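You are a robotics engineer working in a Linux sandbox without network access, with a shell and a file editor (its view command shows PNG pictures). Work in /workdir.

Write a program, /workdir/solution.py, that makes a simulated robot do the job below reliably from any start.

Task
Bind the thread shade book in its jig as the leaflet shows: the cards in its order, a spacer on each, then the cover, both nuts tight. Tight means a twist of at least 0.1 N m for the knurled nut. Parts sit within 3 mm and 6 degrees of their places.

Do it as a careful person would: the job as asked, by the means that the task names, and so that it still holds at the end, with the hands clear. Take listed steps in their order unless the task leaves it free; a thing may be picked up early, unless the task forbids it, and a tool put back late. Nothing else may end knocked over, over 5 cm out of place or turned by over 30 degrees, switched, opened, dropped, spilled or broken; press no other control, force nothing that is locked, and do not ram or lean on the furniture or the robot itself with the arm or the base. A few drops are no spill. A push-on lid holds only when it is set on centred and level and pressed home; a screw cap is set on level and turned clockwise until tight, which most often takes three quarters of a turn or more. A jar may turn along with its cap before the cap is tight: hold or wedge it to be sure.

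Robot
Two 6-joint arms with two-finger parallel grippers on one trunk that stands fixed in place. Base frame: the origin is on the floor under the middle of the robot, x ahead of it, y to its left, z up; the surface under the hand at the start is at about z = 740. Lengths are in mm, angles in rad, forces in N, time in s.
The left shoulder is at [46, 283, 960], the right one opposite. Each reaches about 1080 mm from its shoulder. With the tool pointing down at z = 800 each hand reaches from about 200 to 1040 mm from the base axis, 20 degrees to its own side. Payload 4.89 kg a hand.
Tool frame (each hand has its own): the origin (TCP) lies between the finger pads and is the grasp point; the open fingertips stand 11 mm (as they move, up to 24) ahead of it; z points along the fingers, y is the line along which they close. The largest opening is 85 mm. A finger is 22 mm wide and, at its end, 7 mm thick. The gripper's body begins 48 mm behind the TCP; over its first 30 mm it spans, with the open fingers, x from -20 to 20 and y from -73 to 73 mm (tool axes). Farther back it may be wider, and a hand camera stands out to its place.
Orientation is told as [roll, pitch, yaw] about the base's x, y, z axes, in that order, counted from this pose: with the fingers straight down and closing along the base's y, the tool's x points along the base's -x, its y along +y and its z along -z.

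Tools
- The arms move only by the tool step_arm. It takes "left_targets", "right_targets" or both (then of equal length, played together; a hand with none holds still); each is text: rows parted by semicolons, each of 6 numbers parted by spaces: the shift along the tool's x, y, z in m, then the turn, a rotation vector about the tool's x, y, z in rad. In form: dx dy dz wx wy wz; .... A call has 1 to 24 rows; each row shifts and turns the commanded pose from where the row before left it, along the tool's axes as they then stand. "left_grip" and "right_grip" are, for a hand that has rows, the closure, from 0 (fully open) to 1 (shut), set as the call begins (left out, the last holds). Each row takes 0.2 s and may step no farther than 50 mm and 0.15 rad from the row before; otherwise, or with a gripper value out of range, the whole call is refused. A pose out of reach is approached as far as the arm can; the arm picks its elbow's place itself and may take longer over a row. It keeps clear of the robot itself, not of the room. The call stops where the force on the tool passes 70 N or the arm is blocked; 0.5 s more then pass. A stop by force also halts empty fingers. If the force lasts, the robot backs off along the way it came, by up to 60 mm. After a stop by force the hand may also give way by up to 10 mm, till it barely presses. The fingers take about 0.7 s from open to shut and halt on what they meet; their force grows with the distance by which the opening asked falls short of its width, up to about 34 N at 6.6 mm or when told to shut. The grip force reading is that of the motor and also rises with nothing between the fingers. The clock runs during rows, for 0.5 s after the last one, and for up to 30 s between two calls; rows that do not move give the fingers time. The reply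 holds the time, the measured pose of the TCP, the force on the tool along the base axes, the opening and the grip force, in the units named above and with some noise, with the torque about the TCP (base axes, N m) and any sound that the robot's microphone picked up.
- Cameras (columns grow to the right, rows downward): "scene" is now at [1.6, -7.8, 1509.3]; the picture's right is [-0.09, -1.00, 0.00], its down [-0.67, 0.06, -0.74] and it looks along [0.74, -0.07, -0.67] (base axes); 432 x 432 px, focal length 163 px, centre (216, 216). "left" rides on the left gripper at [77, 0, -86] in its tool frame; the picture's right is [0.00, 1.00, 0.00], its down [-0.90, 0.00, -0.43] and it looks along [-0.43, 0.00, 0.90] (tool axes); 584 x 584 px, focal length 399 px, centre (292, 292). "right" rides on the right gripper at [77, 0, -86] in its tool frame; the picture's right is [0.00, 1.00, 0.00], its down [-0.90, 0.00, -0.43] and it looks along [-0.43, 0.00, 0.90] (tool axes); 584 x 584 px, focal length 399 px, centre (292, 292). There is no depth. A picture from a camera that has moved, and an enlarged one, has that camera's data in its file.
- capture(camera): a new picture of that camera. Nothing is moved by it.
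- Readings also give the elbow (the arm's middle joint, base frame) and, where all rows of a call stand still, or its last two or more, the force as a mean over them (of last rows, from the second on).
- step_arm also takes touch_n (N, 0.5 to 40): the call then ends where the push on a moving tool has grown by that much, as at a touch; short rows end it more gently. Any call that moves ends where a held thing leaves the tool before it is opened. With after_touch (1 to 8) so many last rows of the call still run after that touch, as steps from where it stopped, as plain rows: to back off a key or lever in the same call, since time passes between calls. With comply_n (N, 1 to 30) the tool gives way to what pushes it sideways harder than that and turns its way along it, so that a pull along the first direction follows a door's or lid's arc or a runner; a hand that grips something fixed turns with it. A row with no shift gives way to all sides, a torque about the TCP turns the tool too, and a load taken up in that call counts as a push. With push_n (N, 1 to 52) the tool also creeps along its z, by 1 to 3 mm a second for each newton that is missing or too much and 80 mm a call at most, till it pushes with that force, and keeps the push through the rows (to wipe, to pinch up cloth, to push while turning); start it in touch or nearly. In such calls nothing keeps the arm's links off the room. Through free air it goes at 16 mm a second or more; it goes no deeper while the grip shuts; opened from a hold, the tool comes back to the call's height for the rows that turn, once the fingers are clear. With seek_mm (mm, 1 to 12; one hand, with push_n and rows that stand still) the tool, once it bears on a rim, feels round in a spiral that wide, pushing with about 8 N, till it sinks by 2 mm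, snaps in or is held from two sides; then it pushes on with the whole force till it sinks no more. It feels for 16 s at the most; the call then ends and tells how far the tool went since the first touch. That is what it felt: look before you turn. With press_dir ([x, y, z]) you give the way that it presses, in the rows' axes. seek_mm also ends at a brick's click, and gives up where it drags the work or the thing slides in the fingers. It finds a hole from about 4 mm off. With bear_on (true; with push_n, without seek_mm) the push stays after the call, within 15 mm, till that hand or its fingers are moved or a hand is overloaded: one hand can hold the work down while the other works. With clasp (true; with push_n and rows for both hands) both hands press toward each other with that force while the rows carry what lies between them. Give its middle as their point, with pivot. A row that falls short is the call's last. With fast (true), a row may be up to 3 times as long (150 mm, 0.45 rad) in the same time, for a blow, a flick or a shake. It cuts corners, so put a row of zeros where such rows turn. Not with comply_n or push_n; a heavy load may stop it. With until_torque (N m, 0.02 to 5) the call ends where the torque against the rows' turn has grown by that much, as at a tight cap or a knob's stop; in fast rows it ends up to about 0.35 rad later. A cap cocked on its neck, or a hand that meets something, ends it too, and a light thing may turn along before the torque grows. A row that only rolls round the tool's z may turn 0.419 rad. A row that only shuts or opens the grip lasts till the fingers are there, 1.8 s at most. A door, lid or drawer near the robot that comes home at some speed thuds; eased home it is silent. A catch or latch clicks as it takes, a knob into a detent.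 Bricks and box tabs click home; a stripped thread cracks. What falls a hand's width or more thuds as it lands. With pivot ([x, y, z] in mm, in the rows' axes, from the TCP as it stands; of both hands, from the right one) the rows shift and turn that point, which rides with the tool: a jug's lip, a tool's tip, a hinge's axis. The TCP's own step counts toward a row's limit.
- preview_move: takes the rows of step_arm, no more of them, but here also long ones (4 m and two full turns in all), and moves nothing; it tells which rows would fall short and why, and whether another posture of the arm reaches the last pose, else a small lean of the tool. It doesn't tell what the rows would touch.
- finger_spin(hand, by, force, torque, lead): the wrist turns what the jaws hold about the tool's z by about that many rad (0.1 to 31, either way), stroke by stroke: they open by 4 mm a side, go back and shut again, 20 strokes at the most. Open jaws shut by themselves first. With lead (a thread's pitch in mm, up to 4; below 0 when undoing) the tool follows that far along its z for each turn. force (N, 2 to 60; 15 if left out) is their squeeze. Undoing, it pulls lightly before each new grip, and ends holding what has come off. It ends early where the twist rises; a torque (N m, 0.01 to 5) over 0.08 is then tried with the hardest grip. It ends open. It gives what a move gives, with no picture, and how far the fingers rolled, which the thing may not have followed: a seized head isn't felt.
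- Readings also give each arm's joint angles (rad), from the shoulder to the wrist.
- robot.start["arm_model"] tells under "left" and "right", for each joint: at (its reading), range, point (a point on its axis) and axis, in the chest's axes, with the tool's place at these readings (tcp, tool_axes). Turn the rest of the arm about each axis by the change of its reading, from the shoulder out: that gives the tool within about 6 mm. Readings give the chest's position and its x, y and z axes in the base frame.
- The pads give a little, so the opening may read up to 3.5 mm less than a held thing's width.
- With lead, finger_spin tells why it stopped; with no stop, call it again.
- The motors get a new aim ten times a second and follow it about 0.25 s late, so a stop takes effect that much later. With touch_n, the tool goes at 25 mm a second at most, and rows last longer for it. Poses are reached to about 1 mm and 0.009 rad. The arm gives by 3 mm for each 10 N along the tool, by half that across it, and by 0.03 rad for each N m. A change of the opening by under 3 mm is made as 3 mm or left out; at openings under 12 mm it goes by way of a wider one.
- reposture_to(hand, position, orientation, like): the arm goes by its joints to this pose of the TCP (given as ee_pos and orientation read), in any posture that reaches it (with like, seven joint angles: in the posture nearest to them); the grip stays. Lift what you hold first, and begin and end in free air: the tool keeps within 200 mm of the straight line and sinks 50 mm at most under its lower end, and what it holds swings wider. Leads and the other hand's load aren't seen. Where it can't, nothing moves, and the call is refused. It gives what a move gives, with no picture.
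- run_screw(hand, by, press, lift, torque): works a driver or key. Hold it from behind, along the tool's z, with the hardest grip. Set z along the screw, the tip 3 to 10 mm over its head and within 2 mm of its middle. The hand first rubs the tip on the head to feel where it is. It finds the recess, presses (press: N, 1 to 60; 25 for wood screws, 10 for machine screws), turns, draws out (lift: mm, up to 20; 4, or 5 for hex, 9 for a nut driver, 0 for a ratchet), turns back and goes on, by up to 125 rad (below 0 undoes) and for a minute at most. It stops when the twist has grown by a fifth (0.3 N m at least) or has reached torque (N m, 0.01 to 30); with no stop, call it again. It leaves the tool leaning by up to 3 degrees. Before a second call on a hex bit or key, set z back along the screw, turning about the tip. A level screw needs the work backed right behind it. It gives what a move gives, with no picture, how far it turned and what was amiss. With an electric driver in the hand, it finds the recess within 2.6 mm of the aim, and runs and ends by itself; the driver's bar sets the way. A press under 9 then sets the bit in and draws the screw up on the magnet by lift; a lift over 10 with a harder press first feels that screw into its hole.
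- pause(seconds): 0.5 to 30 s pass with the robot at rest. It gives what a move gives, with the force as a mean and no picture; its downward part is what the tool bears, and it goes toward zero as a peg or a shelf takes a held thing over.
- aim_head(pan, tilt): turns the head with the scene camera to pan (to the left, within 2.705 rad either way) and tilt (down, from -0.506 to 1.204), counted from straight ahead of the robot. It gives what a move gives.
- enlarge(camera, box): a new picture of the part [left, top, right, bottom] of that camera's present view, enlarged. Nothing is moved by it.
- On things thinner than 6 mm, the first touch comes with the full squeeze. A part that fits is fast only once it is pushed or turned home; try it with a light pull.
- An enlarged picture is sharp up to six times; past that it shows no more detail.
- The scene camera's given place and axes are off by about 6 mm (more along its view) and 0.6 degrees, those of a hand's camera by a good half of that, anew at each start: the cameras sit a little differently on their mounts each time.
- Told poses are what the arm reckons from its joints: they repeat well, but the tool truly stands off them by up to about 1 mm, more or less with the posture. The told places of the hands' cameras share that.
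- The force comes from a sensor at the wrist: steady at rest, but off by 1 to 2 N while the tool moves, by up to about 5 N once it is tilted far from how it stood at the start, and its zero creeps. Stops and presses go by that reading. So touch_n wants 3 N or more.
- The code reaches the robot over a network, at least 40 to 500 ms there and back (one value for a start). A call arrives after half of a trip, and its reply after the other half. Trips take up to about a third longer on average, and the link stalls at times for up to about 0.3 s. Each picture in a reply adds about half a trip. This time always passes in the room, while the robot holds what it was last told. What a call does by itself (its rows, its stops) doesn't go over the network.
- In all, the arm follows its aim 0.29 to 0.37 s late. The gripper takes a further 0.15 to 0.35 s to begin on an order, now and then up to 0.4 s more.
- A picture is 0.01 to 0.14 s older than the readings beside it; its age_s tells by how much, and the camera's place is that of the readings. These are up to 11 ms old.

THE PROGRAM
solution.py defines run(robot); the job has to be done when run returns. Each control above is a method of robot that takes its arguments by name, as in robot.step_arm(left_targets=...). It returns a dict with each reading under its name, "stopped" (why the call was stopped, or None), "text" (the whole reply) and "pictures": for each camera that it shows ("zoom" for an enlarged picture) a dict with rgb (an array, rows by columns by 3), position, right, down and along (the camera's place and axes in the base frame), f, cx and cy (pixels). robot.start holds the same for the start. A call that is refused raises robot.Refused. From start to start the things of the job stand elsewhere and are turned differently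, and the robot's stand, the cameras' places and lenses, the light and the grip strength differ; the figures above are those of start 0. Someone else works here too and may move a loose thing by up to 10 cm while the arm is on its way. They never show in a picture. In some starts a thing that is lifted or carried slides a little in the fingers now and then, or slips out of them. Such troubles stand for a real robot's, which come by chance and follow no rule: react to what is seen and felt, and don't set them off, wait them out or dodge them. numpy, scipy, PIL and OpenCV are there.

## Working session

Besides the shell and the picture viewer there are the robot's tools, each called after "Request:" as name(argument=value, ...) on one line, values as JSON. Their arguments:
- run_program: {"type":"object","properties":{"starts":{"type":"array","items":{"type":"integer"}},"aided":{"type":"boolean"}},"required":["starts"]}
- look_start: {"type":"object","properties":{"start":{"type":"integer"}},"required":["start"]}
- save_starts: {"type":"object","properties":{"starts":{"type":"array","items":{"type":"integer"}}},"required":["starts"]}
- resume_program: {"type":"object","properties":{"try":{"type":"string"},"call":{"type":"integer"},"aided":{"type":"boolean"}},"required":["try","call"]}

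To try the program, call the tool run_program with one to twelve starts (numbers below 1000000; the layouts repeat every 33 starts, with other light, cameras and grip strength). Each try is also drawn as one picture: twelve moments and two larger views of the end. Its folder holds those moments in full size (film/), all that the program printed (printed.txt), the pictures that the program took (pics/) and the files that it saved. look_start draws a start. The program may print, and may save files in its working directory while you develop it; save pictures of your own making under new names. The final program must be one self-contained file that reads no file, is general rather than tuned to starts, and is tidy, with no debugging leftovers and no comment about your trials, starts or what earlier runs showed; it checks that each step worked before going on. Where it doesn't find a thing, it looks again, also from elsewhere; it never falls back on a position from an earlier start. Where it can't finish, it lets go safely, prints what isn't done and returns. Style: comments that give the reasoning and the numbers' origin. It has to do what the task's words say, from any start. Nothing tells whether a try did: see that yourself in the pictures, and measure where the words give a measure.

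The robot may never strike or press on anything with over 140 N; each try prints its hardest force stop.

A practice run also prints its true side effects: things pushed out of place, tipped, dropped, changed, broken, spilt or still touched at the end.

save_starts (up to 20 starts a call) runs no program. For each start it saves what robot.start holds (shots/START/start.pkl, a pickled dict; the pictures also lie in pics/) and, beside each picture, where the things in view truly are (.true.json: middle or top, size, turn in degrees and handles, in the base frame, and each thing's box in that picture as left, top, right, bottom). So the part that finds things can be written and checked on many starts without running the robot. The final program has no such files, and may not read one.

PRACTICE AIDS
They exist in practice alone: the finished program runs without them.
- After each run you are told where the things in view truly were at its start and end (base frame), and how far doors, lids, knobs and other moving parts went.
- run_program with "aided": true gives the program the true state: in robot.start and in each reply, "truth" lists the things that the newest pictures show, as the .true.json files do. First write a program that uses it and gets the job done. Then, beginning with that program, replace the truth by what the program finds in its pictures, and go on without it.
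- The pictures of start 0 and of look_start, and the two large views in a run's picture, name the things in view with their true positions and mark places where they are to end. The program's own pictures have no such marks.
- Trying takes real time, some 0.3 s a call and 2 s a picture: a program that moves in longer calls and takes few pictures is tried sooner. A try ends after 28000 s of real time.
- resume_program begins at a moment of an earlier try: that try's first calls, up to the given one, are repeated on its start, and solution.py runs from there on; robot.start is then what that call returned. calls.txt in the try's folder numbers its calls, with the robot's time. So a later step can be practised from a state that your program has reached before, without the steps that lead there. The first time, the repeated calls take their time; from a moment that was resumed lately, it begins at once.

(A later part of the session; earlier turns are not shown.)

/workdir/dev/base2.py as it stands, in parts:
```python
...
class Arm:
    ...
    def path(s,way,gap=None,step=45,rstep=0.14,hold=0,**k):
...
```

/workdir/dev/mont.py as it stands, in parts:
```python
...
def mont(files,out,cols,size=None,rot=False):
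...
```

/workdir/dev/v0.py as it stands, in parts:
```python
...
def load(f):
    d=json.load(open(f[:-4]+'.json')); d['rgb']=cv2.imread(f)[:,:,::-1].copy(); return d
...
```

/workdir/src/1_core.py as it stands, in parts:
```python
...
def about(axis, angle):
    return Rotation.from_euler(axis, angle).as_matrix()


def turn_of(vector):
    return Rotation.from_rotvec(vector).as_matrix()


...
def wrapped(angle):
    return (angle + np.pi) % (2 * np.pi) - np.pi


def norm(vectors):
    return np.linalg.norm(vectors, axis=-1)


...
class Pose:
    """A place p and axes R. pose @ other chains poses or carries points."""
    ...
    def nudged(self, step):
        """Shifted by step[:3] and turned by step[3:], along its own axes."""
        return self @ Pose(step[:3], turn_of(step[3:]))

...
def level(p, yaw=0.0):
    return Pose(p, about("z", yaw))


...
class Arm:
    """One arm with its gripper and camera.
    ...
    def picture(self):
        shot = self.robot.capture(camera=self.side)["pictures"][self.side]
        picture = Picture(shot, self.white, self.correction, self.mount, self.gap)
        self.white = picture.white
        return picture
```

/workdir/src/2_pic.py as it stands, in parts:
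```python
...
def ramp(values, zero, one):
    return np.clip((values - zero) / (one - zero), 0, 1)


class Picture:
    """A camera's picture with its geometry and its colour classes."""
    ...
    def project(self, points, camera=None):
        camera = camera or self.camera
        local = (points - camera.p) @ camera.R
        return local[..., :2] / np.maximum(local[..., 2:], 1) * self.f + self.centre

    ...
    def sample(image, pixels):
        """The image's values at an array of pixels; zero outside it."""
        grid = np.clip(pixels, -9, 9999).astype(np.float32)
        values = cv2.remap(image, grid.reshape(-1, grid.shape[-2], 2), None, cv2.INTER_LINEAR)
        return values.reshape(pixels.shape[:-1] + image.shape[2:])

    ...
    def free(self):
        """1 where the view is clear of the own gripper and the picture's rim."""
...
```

```bash
cd /workdir; cat src/2_pic.py; cat dev/stats.py; cat dev/mont.py; cat solution.py
```

```text
# ---- Pictures ---------------------------------------------------------------

def told_pose(shot):
    axes = np.array([shot["right"], shot["down"], shot["along"]]).T
    return Pose(shot["position"], Rotation.from_matrix(axes).as_matrix())


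def gripper_boxes(gap):
    """Corners, in the tool frame, of boxes that enclose what the hand camera
    sees of its own gripper: the body, and a finger and its links on each side."""
    inner, tip = gap / 2, tip_reach(gap)
    boxes = [product((-30, 30), (-45, 45), (-75, -56)), product((-20, 20), (-20, 20), (-60, -46))]
    for side in (1, -1):
        boxes.append([*product((-PAD, PAD), (side * inner, side * (inner + 7)), [tip]),
                      *product((-PAD, PAD), (side * inner, side * (inner + 15)), [tip - 39])])
        boxes.append([*product((-15, 15), (side * (inner + 1), side * (inner + 27)), [tip - 33]),
                      *product((-20, 20), (side * (inner - 4), side * (inner + 27)), [tip - 50]),
                      *product((-20, 20), (side * min(inner - 4, 5), side * 73), [-70])])
        boxes.append([*product((-6, 6), (side * (inner + 20), side * (inner + 32)), [tip - 38]),
                      *product((-6, 6), (side * 30, side * 75), [-60, -35])])
    return [np.array(list(box), float) for box in boxes]


def ramp(values, zero, one):
    return np.clip((values - zero) / (one - zero), 0, 1)


class Picture:
    """A camera's picture with its geometry and its colour classes."""

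    def __init__(self, shot, white=None, correction=Pose(), mount=None, gap=None):
        self.rgb = shot["rgb"].astype(np.float32)
        self.f = shot["f"]
        self.centre = np.array([shot["cx"], shot["cy"]]) - 0.5
        self.told = told_pose(shot)
        self.camera = self.told @ correction
        self.tool = self.told @ mount.inv() if mount else None
        self.gap = gap
        self.white = self._table_colour() if white is None else white

    def project(self, points, camera=None):
        camera = camera or self.camera
        local = (points - camera.p) @ camera.R
        return local[..., :2] / np.maximum(local[..., 2:], 1) * self.f + self.centre

    def on_plane(self, pixels, z):
        """Where the rays of these pixels meet the height z."""
        flat = (np.asarray(pixels, float) - self.centre) / self.f
        rays = np.concatenate([flat, np.ones_like(flat[..., :1])], -1) @ self.camera.R.T
        return self.camera.p + rays * (z - self.camera.p[2]) / np.minimum(rays[..., 2:], -1e-3)

    @staticmethod
    def sample(image, pixels):
        """The image's values at an array of pixels; zero outside it."""
        grid = np.clip(pixels, -9, 9999).astype(np.float32)
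        values = cv2.remap(image, grid.reshape(-1, grid.shape[-2], 2), None, cv2.INTER_LINEAR)
        return values.reshape(pixels.shape[:-1] + image.shape[2:])

    @cached_property
    def free(self):
        """1 where the view is clear of the own gripper and the picture's rim."""
        hidden = np.ones(self.rgb.shape[:2], np.uint8)
        hidden[2:-2, 2:-2] = 0
        if self.tool:
            for box in gripper_boxes(self.gap):
                corners = np.clip(self.project(self.tool @ box), -5000, 5000)
                cv2.fillConvexPoly(hidden, cv2.convexHull(np.int32(np.round(corners))), 1)
        return 1 - cv2.dilate(hidden, np.ones((5, 5))).astype(np.float32)

    def sees(self, points):
        return self.sample(self.free, self.project(points)) > 0.9

    def _table_colour(self):
        """The grey table fills most of the work area, so the median there
        gives the camera's colour cast."""
        grid = np.stack(np.meshgrid(np.arange(680, 1080, 5), np.arange(-700, 700, 5), [TABLE]), -1)[:, :, 0]
        colours = self.sample(self.rgb, self.project(grid))[self.sees(grid)] + 1
        cast = np.median(colours / colours.mean(1, keepdims=True), axis=0)
        return (cast * np.median(colours.mean(1))).astype(np.float32)

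    @cached_property
    def hsv(self):
        """Hue (degrees), saturation and value, with the table as grey 1."""
        balanced = (cv2.GaussianBlur(self.rgb, (0, 0), 1.0) + 3) / (self.white + 3)
        return cv2.split(cv2.cvtColor(balanced, cv2.COLOR_RGB2HSV))

exec(open('src/1_core.py').read()+open('src/2_pic.py').read())
import pickle,sys
sys.path.insert(0,'dev'); from mont import mont
from collections import defaultdict
S=defaultdict(list)
for s in (1,5,6,7,11,25):
    log,T,st=pickle.load(open(f'runs/008_start{s}/log.pkl','rb'))
    class R: start=st
    A={h:Arm(R,h) for h in('left','right')}
    if s<6: print(A['left'].mount.p,vector_of(A['left'].mount.R),A['right'].mount.p,vector_of(A['right'].mount.R))
    for tag,h,shot,rd,tr,_ in log[:4]:
        a=A[h]; p=Picture(shot,a.white,Pose(),a.mount,85.3); a.white=p.white
        H,Sa,V=p.hsv; hsv=np.dstack([H,Sa,V])
        def add(name,P):
            ok=p.sees(P)
            if ok.mean()<.9: return
            uv=np.round(p.project(P)).astype(int).clip(0,583); v=hsv[uv[:,1],uv[:,0]]
            if name.startswith('red'): v[:,0]=(v[:,0]+180)%360-180
            S[name].append(np.median(v,0))
        for n,l in T.items():
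            for t in l:
                X=level(t['centre'],np.radians(t['yaw']+90))
                g=lambda xs,ys,z=0:X@np.array(list(product(xs,ys,[z])),float)
                k=n.split()[0]
                if 'shade card' in n:
                    add(k+' light',g([-18,-13,-8],np.arange(40,60,2),2)); add(k+' dark',g([-18,-13,-8],np.arange(-60,-40,2),2)); add('white',g([16,20],np.arange(-30,30,5)))
                elif 'cover' in n: add('cover',g([16,20],np.arange(-30,30,5)))
                elif 'back' in n: add('board',g([-10,0,10],np.arange(-30,30,5),-18)); add('plate',g([-40,40],np.arange(-30,30,5),-21))
                elif n=='spine spacer': add('spacer',g([-1,0,1],np.arange(-30,30,5)))
                elif 'nut' in n: add('nut',g([-2,0,2],[-2,0,2],6))
                elif 'card rest' in n: add('rest',g([-47,47],np.arange(-20,20,5)))
        for x in(700,1050):
            for y in range(-600,601,200): add('table',np.array(list(product([x,x+5],np.arange(y,y+30,5),[740])),float))
np.set_printoptions(precision=2,suppress=True)
for k,v in S.items(): v=np.array(v); print(k,len(v),np.percentile(v,5,axis=0),np.median(v,0),np.percentile(v,95,axis=0))
import sys,cv2,numpy as np
def mont(files,out,cols,size=None,rot=False):
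    ims=[cv2.imread(f) if isinstance(f,str) else f for f in files]
    if size: ims=[cv2.resize(i,(size,int(size*i.shape[0]/i.shape[1])),interpolation=cv2.INTER_AREA if i.shape[1]>size else cv2.INTER_CUBIC) for i in ims]
    if rot: ims=[i[::-1,::-1] for i in ims]
    h=max(i.shape[0] for i in ims); w=max(i.shape[1] for i in ims)
    rows=(len(ims)+cols-1)//cols
    M=np.zeros((rows*h,cols*w,3),np.uint8)
    for k,i in enumerate(ims): M[k//cols*h:k//cols*h+i.shape[0],k%cols*w:k%cols*w+i.shape[1]]=i
    cv2.imwrite(out,M)
if __name__=='__main__':
    mont(sys.argv[4:],sys.argv[1],int(sys.argv[2]),int(sys.argv[3]) or None)
import numpy as np, cv2, json, pickle
from scipy.spatial.transform import Rotation as Rot
R0=np.diag([-1.,1,-1])
def ori2R(o): return Rot.from_euler('xyz',o).as_matrix()@R0
def Rz(a): return Rot.from_euler('z',a).as_matrix()
def Ry(a): return Rot.from_euler('y',a).as_matrix()
def Rx(a): return Rot.from_euler('x',a).as_matrix()
def rv(R): return Rot.from_matrix(R).as_rotvec()
def tip(w): return 25.0-(57.15-np.sqrt(57.15**2-(w/2-5.6)**2))
class Arm:
    def __init__(s,robot,h):
        s.r=robot; s.h=h; s.last=robot.start; s.p,s.R=s.meas()
    def meas(s): return np.array(s.last[s.h+'_ee_pos'],float), ori2R(s.last[s.h+'_orientation'])
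    def path(s,way,gap=None,step=45,rstep=0.14,hold=0,**k):
        rows=[]
        for p,R in way:
            p=np.array(p,float); w=rv(s.R.T@R)
            n=max(1,int(np.ceil(max(np.linalg.norm(p-s.p)/step,np.linalg.norm(w)/rstep)-1e-6)))
            Rc=s.R
            for i in range(n):
                rows.append(list(Rc.T@(p-s.p)/n/1000)+list(w/n)); Rc=Rc@Rot.from_rotvec(w/n).as_matrix()
            s.p,s.R=p,R
        rows+=[[0]*6]*hold
        for i in range(0,len(rows),24):
            a={s.h+'_targets':';'.join(' '.join('%.7f'%v for v in r) for r in rows[i:i+24])}
            if gap is not None: a[s.h+'_grip']=float(np.clip(1-gap/85.3,0,1))
            s.last=s.r.step_arm(**a,**k)
            if s.last['stopped']: s.p=s.meas()[0]; break
        return s.last
    def go(s,p,R=None,**k): return s.path([(p,s.R if R is None else R)],**k)
    def grip(s,gap): return s.go(s.p,gap=gap)
    def show(s,tag=''):
        r=s.last;h=s.h;p,R=s.meas()
        print(tag,r['clock'],r[h+'_ee_pos'],'dp',np.round(p-s.p,1),'dr',np.round(rv(R@s.R.T)*1000,1),'F',r[h+'_force'],r[h+'_finger_gap'],r[h+'_grasp_force'],(r['stopped'] or '')[:90])
    def cap(s): return s.r.capture(camera=s.h)['pictures'][s.h]
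def run(robot):
    T={}
    def upd(r):
        for t in r.get('truth',[]):
            l=T.setdefault(t['name'],[])
            if not any(np.linalg.norm(np.array(o['centre'])-t['centre'])<8 for o in l): l.append(t)
    upd(robot.start)
    A={'left':Arm(robot,'left'),'right':Arm(robot,'right')}
    log=[]
    def cap(a,tag):
        r=robot.capture(camera=a.h); upd(r); log.append((tag,a.h,r['pictures'][a.h],{k:v for k,v in a.last.items() if k.startswith(a.h)},r.get('truth'),list(r.keys())))
    CAM=np.array([77,0,-86.]); AL=np.array([-0.4313,0,0.9022])
    def ori(sg,lean,yaw=0): return Rz(yaw)@Rx(-sg*lean)@Rz(sg*np.pi/2)@R0
    park=lambda a,sg:a.go([620,sg*520,1000],ori(sg,0.44),gap=85.3)
    park(A['left'],1); park(A['right'],-1)
    for h,sg in(('left',1),('right',-1)):
        a=A[h]
        for y in (560,260):
            R=ori(sg,0.44); a.go(np.array([860,sg*y+40,1170])-R@CAM,R,hold=2); a.show('survey'); cap(a,'survey')
        park(a,sg)
    J=np.array(T['back board'][0]['centre'],float); J[2]=752
    for h,sg in(('left',1),('right',-1)):
        a=A[h]
        for R,d in((ori(sg,0.52),175),(ori(sg,0.2 if sg<0 else 0),190),(Rz(-sg*0.5)@Ry(-0.25)@R0,200),(Ry(-0.0)@R0,260)):
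            a.go(J-R@(AL*d+CAM),R,hold=2); a.show('jig'); cap(a,'jig')
        park(a,sg)
    for h,sg,n,w,lean in(('left',1,'stitched cover',58,0),('left',1,'blue shade card',58,0.2),('right',-1,'green shade card',58,0.52),('right',-1,'spine spacer',17,0.52),('right',-1,'spine spacer',17,0.)):
        a=A[h]; t=min(T[n],key=lambda t:t['centre'][0]); c=t['centre']; yaw=np.radians(t['yaw']+90)
        R=ori(sg,lean,yaw); p=np.array([c[0],c[1],759-3+11*abs(np.sin(lean))])-R[:,2]*tip(w)
        a.go(p+[0,0,60],R,gap=w+10,hold=2); cap(a,'pre '+n)
        a.go(p,R,step=15); a.grip(0); a.go(p+[0,0,45],R,step=15,hold=1); a.show('lift')
        q=np.array([J[0]+(20.5 if w<20 else 0),J[1] if lean or sg>0 else J[1]-200,0])+Rz(-yaw)@(p-[c[0],c[1],0])+[0,0,45]
        a.go(q,Rz(-yaw)@R,hold=2); a.show('over'); cap(a,'held '+n)
        a.go(p+[0,0,45],R); a.go(p+[0,0,1],R,step=15); a.show('back'); a.grip(w+10); a.go(p+[0,0,80]); park(a,sg)
    pickle.dump((log,T,robot.start),open('log.pkl','wb'))
```

View /workdir/start0/pics/000_scene.png

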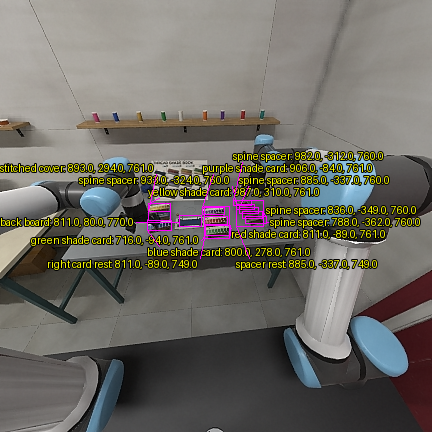

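```bash
cd /workdir; cat dev/v0.py; cat dev/ba0.py; ls runs/006_start0/pics | head -80; python3 -c "
import pickle
L=pickle.load(open('dev/layouts.pkl','rb'))
print(type(L),len(L)); 
import pprint; pprint.pprint(L[0])"
```

```text
import numpy as np, cv2, json
from scipy.spatial.transform import Rotation as Rot
from scipy.optimize import least_squares
from scipy.ndimage import map_coordinates, gaussian_filter1d
def load(f):
    d=json.load(open(f[:-4]+'.json')); d['rgb']=cv2.imread(f)[:,:,::-1].copy(); return d
class V:
    def __init__(s,d,corr=np.zeros(6)):
        s.d=d; s.img=d['rgb'].astype(np.float32); s.f=d['f']; s.c=np.array([d['cx'],d['cy']])-.5
        s.p0=np.array(d['position'],float); s.R0=Rot.from_matrix(np.array([d['right'],d['down'],d['along']]).T).as_matrix(); s.set(corr)
    def set(s,c): s.p=s.p0+s.R0@c[:3]; s.R=s.R0@Rot.from_rotvec(c[3:6]).as_matrix(); return s
    def proj(s,P):
        q=(P-s.p)@s.R; return q[...,:2]/q[...,2:]*s.f+s.c
    def ortho(s,x0,x1,y0,y1,z,res):
        X,Y=np.meshgrid(np.arange(x1,x0,-res),np.arange(y1,y0,-res),indexing='ij')
        uv=s.proj(np.stack([X,Y,np.full_like(X,z)],-1)).astype(np.float32)
        return cv2.remap(s.d['rgb'],uv[...,0],uv[...,1],cv2.INTER_CUBIC)
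def search(v,P,T,L,W=None):
    u=v.proj(P); t=v.proj(P+T*.1)-u; t/=np.linalg.norm(t,axis=1)[:,None]; n=np.c_[-t[:,1],t[:,0]]
    o=np.arange(-L-3,L+3.01,.5)
    pr=0
    for k in(-1,0,1):
        q=(u[:,None]+o[None,:,None]*n[:,None]+k*t[:,None]).astype(np.float32)
        pr=pr+cv2.remap(v.img,q[...,0],q[...,1],cv2.INTER_LINEAR)/3
    g=np.linalg.norm(gaussian_filter1d(pr,1.5,axis=1,order=1),axis=2)*2
    sc=g*np.exp(-.5*(o/L)**2)*(np.abs(o)<=L)*np.c_[np.zeros(len(g)),(g[:,1:-1]>=g[:,:-2])&(g[:,1:-1]>=g[:,2:]),np.zeros(len(g))]
    if W is not None:
        lg=gaussian_filter1d(np.log(pr+8),1.5,axis=1,order=1); sc=sc*((lg*W[:,None]).sum(2)>=0)
    k=sc.argmax(1).clip(1,len(o)-2); i=np.arange(len(k)); a,b,c=g[i,k-1],g[i,k],g[i,k+1]
    d=o[k]+.25*(a-c)/np.minimum(a-2*b+c,-1e-6)
    ok=(sc[i,k]>3)&(u>4).all(1)&(u<v.img.shape[0]-5).all(1)
    return u+d[:,None]*n,n,ok
def seg(a,b,n):
    a=np.array(a,float);b=np.array(b,float); t=(np.arange(n)+.5)/n
    return a+t[:,None]*(b-a),np.tile((b-a)/np.linalg.norm(b-a),(n,1))
def circ(c,r,n):
    a=np.arange(n)*2*np.pi/n
    return np.array(c)+r*np.c_[np.cos(a),np.sin(a),0*a],np.c_[-np.sin(a),np.cos(a),0*a]
import sys; sys.path.insert(0,'dev')
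from v0 import *
from mont import mont
files=['053_left','056_left','058_left','061_left','063_left','065_left','066_zoom']
vs=[V(load(f'runs/006_start0/pics/{f}.png')) for f in files]
P0=dict(bx=29,by=75,bz=3,ox=37.5,oy=83.5,kx=11.5,ky=58.5,kz=3,px=20.5,py=50,pr=2.5,lx=49,ly=99,f=1.0,k1=0.)
names=list(P0)
def model(m,cam):
    out=[]
    def wall(a,b,n,nrm,h,tag):
        mid=(np.array(a)+b)/2
        z=0 if (cam[:2]-mid)@np.array(nrm)>0 else h
        out.append(seg([*a,z],[*b,z],n)+(tag,))
    for s in(1,-1):
        wall([s*m['bx'],-42],[s*m['bx'],42],14,[s,0],m['bz'],0)
        wall([-8,s*m['by']],[8,s*m['by']],5,[0,s],m['bz'],0)
        for t in(1,-1):
            wall([s*m['ox'],t*61],[s*m['ox'],t*81],6,[s,0],m['kz'],1)
            wall([s*14,t*m['oy']],[s*35,t*m['oy']],6,[0,t],m['kz'],1)
            wall([s*m['kx'],t*78],[s*m['kx'],t*82],2,[-s,0],m['kz'],1)
            if s<0: wall([s*31.5,t*m['ky']],[s*35.5,t*m['ky']],2,[0,-t],m['kz'],1)
        c=np.array([m['px'],s*m['py']]); d=cam[:2]-c; dist=np.linalg.norm(d); d/=dist; e=np.array([-d[1],d[0]])
        for t in(1,-1):
            q=c+t*e*m['pr']+d*m['pr']**2/dist
            out.append((seg([*q,5],[*q,38],8) if t>0 else seg([*q,38],[*q,5],8))+(2,))
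    return np.vstack([o[0] for o in out]),np.vstack([o[1] for o in out]),np.concatenate([[o[2]]*len(o[0]) for o in out])
def unpack(x):
    m=dict(zip(names,x[12:12+len(names)])); return x[:6],x[6:12],m
def world(x,i):
    c,j,m=unpack(x); v=vs[i]; dv=x[12+len(names)+6*i:][:6]; v.set(c+dv); v.f=v.d['f']*m['f']
    R=Rot.from_rotvec(j[3:]).as_matrix(); P,T,tag=model(m,(cams[i]-j0[:3]))
    return v,P@R.T+j[:3],T@R.T,tag
j0=np.array([811,80,749,0,0,0.]); cams=[v.p0 for v in vs]
x0=np.r_[np.zeros(6),j0,[P0[n] for n in names],np.zeros(6*len(vs))]; x=x0.copy(); x[:6]=[3,-.4,-6,-.001,.004,.013]; x[6:9]=[812,80,750]
sig=np.r_[[5]*3,[.01]*3,[10]*3,[.004]*3,[1e-3 if n in('lx','ly','k1') else (float(sys.argv[1]) if n=='f' else 2) for n in names],np.tile([.2]*3+[.0007]*3,len(vs))]
for L in(12,10,8,6,5,4,3,2,2,2):
    obs=[]
    for i in range(len(vs)):
        v,P,T,tag=world(x,i); W=(tag==2)[:,None]*np.array([1,0,-1.])*float(sys.argv[2]); q,n,ok=search(v,P,T,L*(v.f/400),W); ok&=(tag<2)|(L<6); obs.append((q,n,ok))
    def res(x):
        r=[]
        for i,(q,n,ok) in enumerate(obs):
            v,P,T,tag=world(x,i); e=((v.proj(P)-q)*n).sum(1)[ok]*400/v.f; s=L/6; r.append(np.sign(e)*np.sqrt(np.log1p((e/s)**2))*s/.25)
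        return np.r_[np.concatenate(r),(x-x0)/sig]
    x=least_squares(res,x,x_scale=sig,max_nfev=8).x
c,j,m=unpack(x); np.set_printoptions(precision=4,suppress=True); print(c,j,{k:round(float(v),3) for k,v in m.items()}); print(x[12+len(names):].reshape(-1,6)[:,:3].T)
ims=[]
for i,(q,n,ok) in enumerate(obs):
    v,P,T,tag=world(x,i); e=((v.proj(P)-q)*n).sum(1); print(i,[round(float(np.median(np.abs(e[ok&(tag==t)]))),2) for t in range(3)])
v=vs[-1]
c0=j[:3]+[m['px'],m['py'],0]
print([(z,np.round(v.proj(c0+[0,0,z-749]),1)) for z in(752,780,781,782,788,789,790,791)])
np.save('/tmp/corrL.npy',c)
ims=[]
for i in (0,1,4,6):
    v,P,T,tag=world(x,i); q,n,ok=obs[i]
    k=1 if i==6 else 2
    im=cv2.resize(v.d['rgb'][:,:,::-1],None,fx=k,fy=k,interpolation=cv2.INTER_CUBIC)
    for u in v.proj(P): cv2.circle(im,tuple(np.int32(np.clip((u+.5)*k,-99,9999))),1,(0,255,0),-1)
    ims.append(im if i==6 else im[250:834,220:920])
mont(ims,'/tmp/m.png',2)
000_left.json
000_left.png
000_right.json
000_right.png
000_scene.json
000_scene.png
053_left.json
053_left.png
056_left.json
056_left.png
058_left.json
058_left.png
061_left.json
061_left.png
063_left.json
063_left.png
065_left.json
065_left.png
066_zoom.json
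066_zoom.png
070_left.json
070_left.png
072_left.json
072_left.png
074_left.json
074_left.png
076_zoom.json
076_zoom.png
078_left.json
078_left.png
079_zoom.json
079_zoom.png
083_right.json
083_right.png
085_right.json
085_right.png
086_zoom.json
086_zoom.png
090_right.json
090_right.png
092_right.json
092_right.png
<class 'dict'> 33
[{'box': [204, 216, 227, 224],
  'centre': [811.0, -89.0, 761.0],
  'foot_top_z': [759.0, 764.0],
  'name': 'red shade card',
  'size': [150.0, 58.0, 5.0],
  'tilt': 0,
  'yaw': -87.0},
 {'box': [245, 216, 266, 223],
  'centre': [788.0, -362.0, 760.0],
  'foot_top_z': [759.0, 762.0],
  'name': 'spine spacer',
  'size': [150.0, 17.0, 3.0],
  'tilt': 0,
  'yaw': -76.0},
 {'box': [148, 203, 170, 211],
  'centre': [987.0, 310.0, 761.0],
  'foot_top_z': [759.0, 764.0],
  'name': 'yellow shade card',
  'size': [150.0, 58.0, 5.0],
  'tilt': 0,
  'yaw': -80.0},
 {'box': [242, 211, 262, 218],
  'centre': [836.0, -349.0, 760.0],
  'foot_top_z': [759.0, 762.0],
  'name': 'spine spacer',
  'size': [150.0, 17.0, 3.0],
  'tilt': 0,
  'yaw': -76.0},
 {'box': [205, 225, 230, 235],
  'centre': [716.0, -94.0, 761.0],
  'foot_top_z': [759.0, 764.0],
  'name': 'green shade card',
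  'size': [150.0, 58.0, 5.0],
  'tilt': 0,
  'yaw': -87.0},
 {'box': [239, 207, 258, 213],
  'centre': [885.0, -337.0, 760.0],
  'foot_top_z': [759.0, 762.0],
  'name': 'spine spacer',
  'size': [150.0, 17.0, 3.0],
  'tilt': 0,
  'yaw': -76.0},
 {'box': [147, 220, 171, 230],
  'centre': [800.0, 278.0, 761.0],
  'foot_top_z': [759.0, 764.0],
  'name': 'blue shade card',
  'size': [150.0, 58.0, 5.0],
  'tilt': 0,
  'yaw': -80.0},
 {'box': [236, 204, 254, 209],
  'centre': [933.0, -324.0, 760.0],
  'foot_top_z': [759.0, 762.0],
  'name': 'spine spacer',
  'size': [150.0, 17.0, 3.0],
  'tilt': 0,
  'yaw': -76.0},
 {'box': [202, 207, 224, 214],
  'centre': [906.0, -84.0, 761.0],
  'foot_top_z': [759.0, 764.0],
  'name': 'purple shade card',
  'size': [150.0, 58.0, 5.0],
  'tilt': 0,
  'yaw': -87.0},
 {'box': [233, 200, 251, 205],
  'centre': [982.0, -312.0, 760.0],
  'foot_top_z': [759.0, 762.0],
  'name': 'spine spacer',
  'size': [150.0, 17.0, 3.0],
  'tilt': 0,
  'yaw': -76.0},
 {'box': [148, 211, 170, 220],
  'centre': [893.0, 294.0, 761.0],
  'foot_top_z': [759.0, 763.0],
  'name': 'stitched cover',
  'size': [150.0, 58.0, 4.0],
  'tilt': 0,
  'yaw': -80.0},
 {'centre': [959.0, 461.0, 746.0],
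  'foot_top_z': [740.0, 753.0],
  'name': 'knurled nut',
  'size': [17.0, 17.0, 13.0],
  'tilt': 0,
  'yaw': -82.0},
 {'centre': [901.0, 171.0, 746.0],
  'foot_top_z': [740.0, 753.0],
  'name': 'knurled nut',
  'size': [17.0, 17.0, 13.0],
  'tilt': 0,
  'yaw': -98.0},
 {'box': [236, 200, 263, 226],
  'centre': [885.0, -337.0, 749.0],
  'foot_top_z': [740.0, 759.0],
  'name': 'spacer rest',
  'size': [90.0, 260.0, 19.0],
  'tilt': 0,
  'yaw': -76.0},
 {'box': [204, 206, 229, 238],
  'centre': [811.0, -89.0, 749.0],
  'foot_top_z': [740.0, 759.0],
  'name': 'right card rest',
  'size': [130.0, 280.0, 19.0],
  'tilt': 0,
  'yaw': -87.0},
 {'box': [179, 215, 201, 226],
  'centre': [811.0, 80.0, 770.0],
  'foot_top_z': [749.0, 790.0],
  'name': 'back board',
  'size': [150.0, 58.0, 41.0],
  'tilt': 0,
  'yaw': -90.0}]
```

```bash
cd /workdir; cat > dev/t_mask.py <<'E'
exec(open('src/1_core.py').read()+open('src/2_pic.py').read())
import pickle,sys
sys.path.insert(0,'dev'); from mont import mont
log,T,st=pickle.load(open('runs/008_start6/log.pkl','rb'))
class R: start=st
A={h:Arm(R,h) for h in('left','right')}
ims=[]
for i in (1,2,4,12,13,17,18,19,21):
    tag,h,shot,rd,tr,_=log[i]
    a=A[h]; p=Picture(shot,a.white,Pose(),a.mount,rd[h+'_finger_gap']); a.white=p.white
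    im=shot['rgb'][:,:,::-1].copy()
    c,_=cv2.findContours(p.free.astype(np.uint8),cv2.RETR_LIST,cv2.CHAIN_APPROX_NONE); cv2.drawContours(im,c,-1,(0,255,0),1)
    cv2.putText(im,tag,(5,15),0,.5,(0,0,255)); ims.append(im)
mont(ims,'/tmp/m.png',3,500)
E
python3 dev/t_mask.py
```

```text
(no output)
```

View /tmp/m.png

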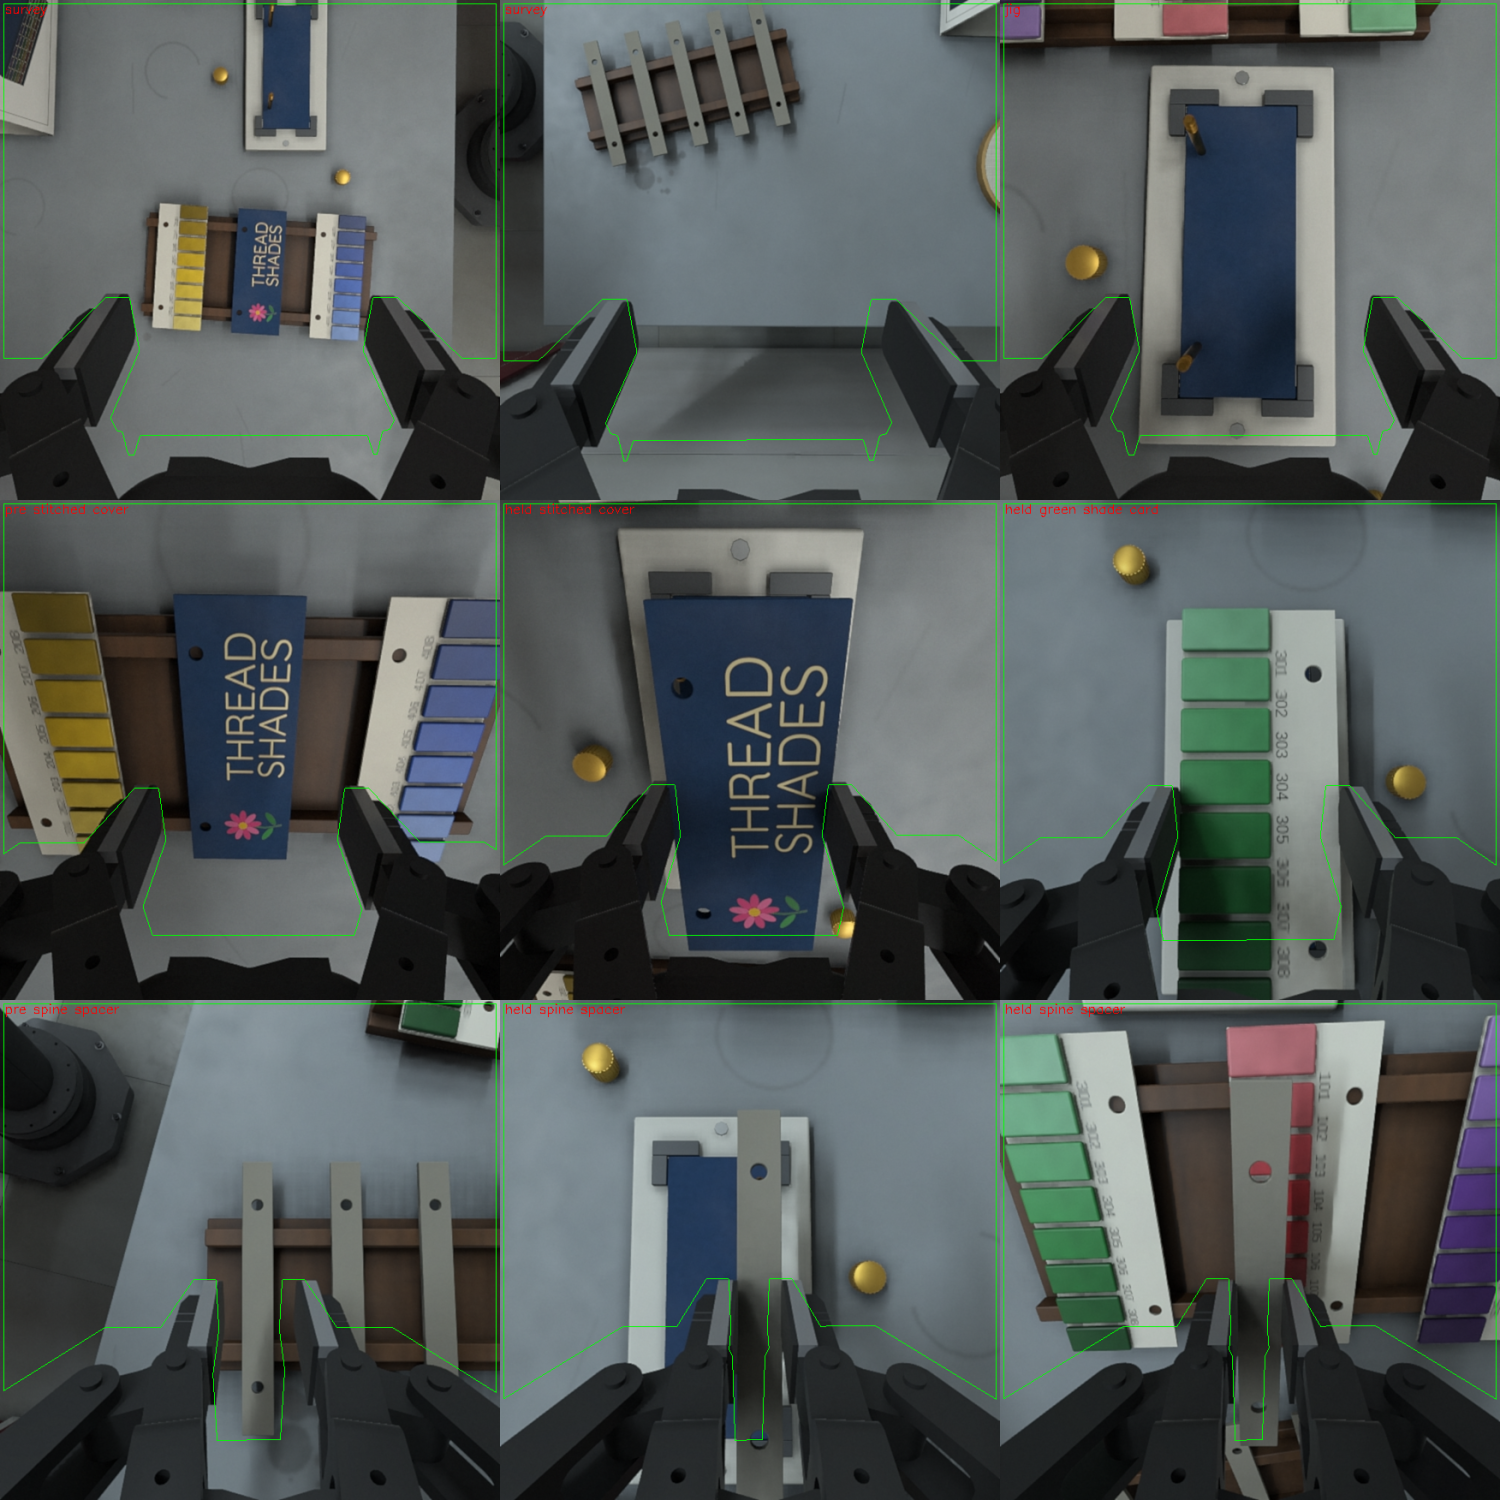

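```bash
cd /workdir; python3 - <<'E'
s=open('src/2_pic.py').read()
i=s.index('    @cached_property\n    def hsv')
s=s[:i]+'''    @cached_property
    def classes(self):
        """For each kind of surface, how well (0 to 1) each pixel's colour fits
        it. Shadows change the brightness a lot, so hue and saturation decide."""
        balanced = (cv2.GaussianBlur(self.rgb, (0, 0), 1.0) + 3) / (self.white + 3)
        hue, saturation, value = cv2.split(cv2.cvtColor(balanced, cv2.COLOR_RGB2HSV))

        def near(degrees, within):
            return ramp(abs((hue - degrees + 180) % 360 - 180), within + 6, within)

        vivid = ramp(saturation, 0.13, 0.23)
        return {"red": near(350, 15) * vivid,
                "yellow": near(44, 10) * ramp(saturation, 0.27, 0.38),
                "green": near(128, 30) * vivid,
                "blue": near(222, 16) * vivid,
                "purple": near(272, 18) * vivid,
                "pale": (near(42, 25) * ramp(saturation, 0.04, 0.07) * ramp(saturation, 0.27, 0.21)
                         * ramp(value, 0.3, 0.5)),
                "table": ramp(saturation, 0.09, 0.05) * ramp(value, 0.3, 0.45)}
'''
open('src/2_pic.py','w').write(s)
E
cat > dev/t_cls.py <<'E'
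exec(open('src/1_core.py').read()+open('src/2_pic.py').read())
import pickle,sys
sys.path.insert(0,'dev'); from mont import mont
COL=dict(red=(0,0,255),yellow=(0,220,255),green=(0,200,0),blue=(255,60,0),purple=(200,0,160),pale=(255,255,255),table=(90,90,90))
ims=[]
for s in (1,5,7,11):
    log,T,st=pickle.load(open(f'runs/008_start{s}/log.pkl','rb'))
    class R: start=st
    A={h:Arm(R,h) for h in('left','right')}
    for i in range(len(log)):
        tag,h,shot,rd,tr,_=log[i]
        a=A[h]; p=Picture(shot,a.white,Pose(),a.mount,rd[h+'_finger_gap']); a.white=p.white
        if i in (1,3,17,19):
            im=sum(p.classes[k][...,None]*np.array(c) for k,c in COL.items()).clip(0,255).astype(np.uint8); ims.append(im)
mont(ims,'/tmp/m.png',4,380)
E
python3 dev/t_cls.py
```

```text
(no output)
```

View /tmp/m.png

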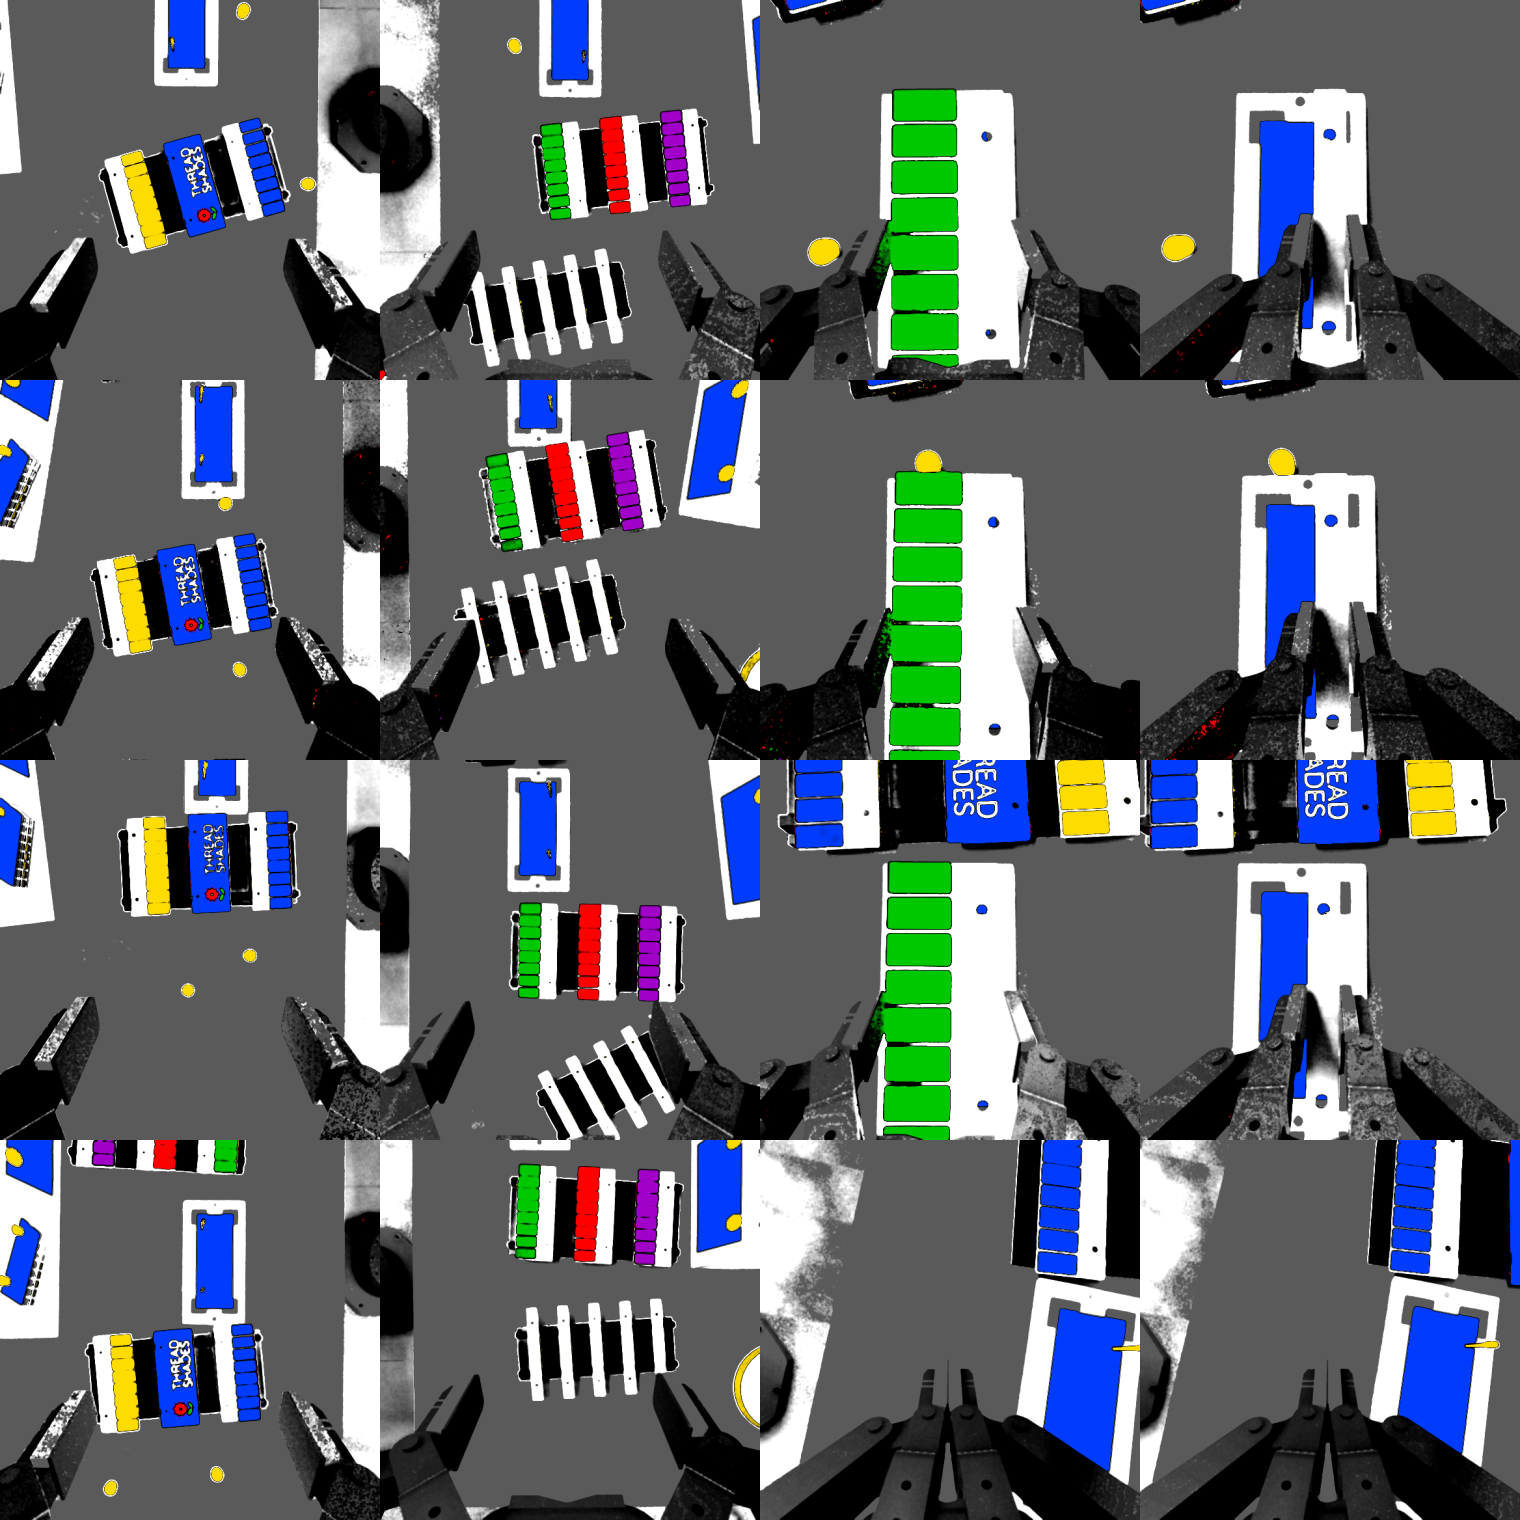

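```bash
cd /workdir; cat > src/3_find.py <<'E'
# ---- Finding things by their colours ----------------------------------------

def dots(xs, ys, z):
    return np.array(list(product(xs, ys, [z])), float)


def ring(radius, z, count=12):
    angles = np.arange(count) * 2 * np.pi / count
    return np.c_[radius * np.cos(angles), radius * np.sin(angles), np.full(count, z)]


def card_template(colour):
    blocks, ends = np.r_[-72, np.arange(-47.5, 48, 19), 72], (-79, 79)
    beside_holes = (-72, -60, -30, 0, 30, 60, 72)
    return [(colour, True, dots((-26, 0), blocks, 4)),
            (colour, False, np.r_[dots((-33, 8), blocks[1::2], 4), dots((-22, -4), ends, 4)]),
            ("pale", True, dots((14, 26), beside_holes, 2))]


# For each thing, groups of points in its frame that do or don't show a class.
# They lie 3 to 4 mm inside or outside its edges.
LENGTHWISE = np.linspace(-72, 72, 8)
TEMPLATES = {
    **{colour: card_template(colour) for colour in COLOURS},
    "cover": [("blue", True, np.r_[dots((-26.5, 14, 26), LENGTHWISE, 3), dots((-10, 5), (-72, 72), 3)]),
              ("blue", False, np.r_[dots((-33, 33), LENGTHWISE[1::2], 3), dots((-20, 0, 20), (-79, 79), 3)]),
              ("red", True, ring(4.5, 3, 8) + (-1.5, 51, 0))],
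    "spacer": [("pale", True, dots((-5.5, 5.5), LENGTHWISE, 3)),
               ("pale", False, np.r_[dots([-11.5], LENGTHWISE, 3), dots((-4, 4), [-79], 3)]),
               ("pale", False, np.r_[dots([11.5], LENGTHWISE, 3), dots((-4, 4), [79], 3)])],
    "nut": [("yellow", True, ring(5.5, NUT_HEIGHT, 8)),
            ("yellow", False, ring(14, NUT_HEIGHT / 2)),
            ("yellow", False, ring(21, NUT_HEIGHT / 2))],
    "jig": [("blue", True, dots((-26, 0, 10), LENGTHWISE, 3)),
            ("blue", False, np.r_[dots((-33, 33), LENGTHWISE[1::2], 3), dots((-20, 0, 20), (-79, 79), 3)]),
            ("pale", True, np.r_[dots((-44, 44), LENGTHWISE, 0), dots((-30, 30), (-92, 92), 0)])],
}


def likeness(picture, kind, places, turns):
    """How well (0 to 1) the picture shows the thing at each of many poses.
    Hidden points count as half right."""
    total = 1
    for name, shown, points in TEMPLATES[kind]:
        pixels = picture.project(points @ turns.transpose(0, 2, 1) + places[:, None])
        seen = picture.sample(picture.free, pixels)
        hits = picture.sample(picture.classes[name], pixels)
        total = total * (seen * (hits if shown else 1 - hits) + (1 - seen) / 2).mean(1)
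    return total


def climb(picture, kind, pose, spread):
    """The best-fitting pose near a guess, and its likeness. Random poses are
    drawn round the best tenth so far; spread is given along the thing's axes."""
    random = np.random.default_rng(0)
    middle, spread = np.zeros(6), np.array(spread, float)
    for _ in range(6):
        steps = middle + spread * random.normal(size=(400, 6))
        scores = likeness(picture, kind, pose @ steps[:, :3], pose.R @ turn_of(steps[:, 3:]))
        best = np.argsort(scores)[-40:]
        middle, spread = steps[best].mean(0), 1.2 * steps[best].std(0)
    return pose.nudged(middle), scores[best].mean()


def detect(picture, kind, z):
    """The things of a kind that lie about level at height z: (likeness, pose),
    the best first."""
    name, _, points = TEMPLATES[kind][0]
    centre = points.mean(0)
    spots = dots(np.arange(600, 1130, 4), np.arange(-720, 720, 4), z + centre[2])
    pixels = picture.project(spots[None])
    spots = spots[(picture.sample(picture.classes[name], pixels) * picture.sample(picture.free, pixels))[0] > 0.5]
    if not len(spots):
        return []
    turn = {"nut": 0.1, "spacer": np.pi}.get(kind, 2 * np.pi)
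    yaws = np.arange(-turn / 2, turn / 2, 0.12)
    scores = np.array([likeness(picture, kind, spots - R @ centre, np.tile(R, (len(spots), 1, 1)))
                       for R in about("z", yaws[:, None])])
    yaws, scores = yaws[scores.argmax(0)], scores.max(0)
    found = []
    while scores.max() > 0.25:
        best = scores.argmax()
        guess = level(spots[best], yaws[best]) @ Pose(-centre)
        pose, score = climb(picture, kind, guess, (2.5, 4, 0, 0, 0, 0.05 * (kind != "nut")))
        found.append((score, pose))
        reach = (15, 15) if kind == "nut" else (12, 110) if kind == "spacer" else (45, 110)
        scores[(abs(guess.inv() @ spots - centre)[:, :2] < reach).all(1)] = 0
    return sorted(found, key=lambda item: -item[0])


E
cat > dev/off.py <<'E'
import pickle,sys,glob,time
sys.path.insert(0,'dev'); from mont import mont
exec(''.join(open(f).read() for f in sorted(glob.glob('src/*.py'))))
np.set_printoptions(precision=2,suppress=True,linewidth=200)
def load8(s):
    log,T,st=pickle.load(open(f'runs/008_start{s}/log.pkl','rb'))
    class R: start=st
    A={h:Arm(R,h) for h in('left','right')}
    def pic(i):
        tag,h,shot,rd,tr,_=log[i]; a=A[h]
        p=Picture(shot,a.white,a.correction,a.mount,rd[h+'_finger_gap']); a.white=p.white
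        return p
    pic(0);pic(2)
    return log,T,A,pic
NAME={**{c:c+' shade card' for c in COLOURS},'cover':'stitched cover','spacer':'spine spacer','nut':'knurled nut','jig':'back board'}
E
cat > dev/t_det.py <<'E'
exec(open('dev/off.py').read())
for s in (1,5,6,7,11,25):
    log,T,A,pic=load8(s); t0=time.time()
    for i in range(4):
        p=pic(i); out=[]
        for k in TEMPLATES:
            z={'nut':TABLE,'jig':PLATE}.get(k,RAILS)
            for sc,pose in detect(p,k,z):
                t=min(T[NAME[k]],key=lambda t:norm(pose.p[:2]-t['centre'][:2])); d=norm(pose.p[:2]-t['centre'][:2])
                dy=np.degrees(wrapped(pose.yaw-np.radians(t['yaw']+90)))
                out.append(f"{k[:3]}{sc:.2f}"+(f"({d:.0f},{dy:.0f})" if d<25 else f"X{pose.p[0]:.0f},{pose.p[1]:.0f}"))
        if out: print(s,i,' '.join(out))
    print('t',time.time()-t0)
E
python3 dev/t_det.py
```

```text
Traceback (most recent call last):
  File "/workdir/dev/t_det.py", line 8, in <module>
    for sc,pose in detect(p,k,z):
                   ~~~~~~^^^^^^^
  File "<string>", line 422, in detect
  File "<string>", line 307, in sample
cv2.error: OpenCV(4.12.0) /io/opencv/modules/imgproc/src/imgwarp.cpp:1713: error: (-215:Assertion failed) dst.cols < SHRT_MAX && dst.rows < SHRT_MAX && src.cols < SHRT_MAX && src.rows < SHRT_MAX in function 'remap'
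```

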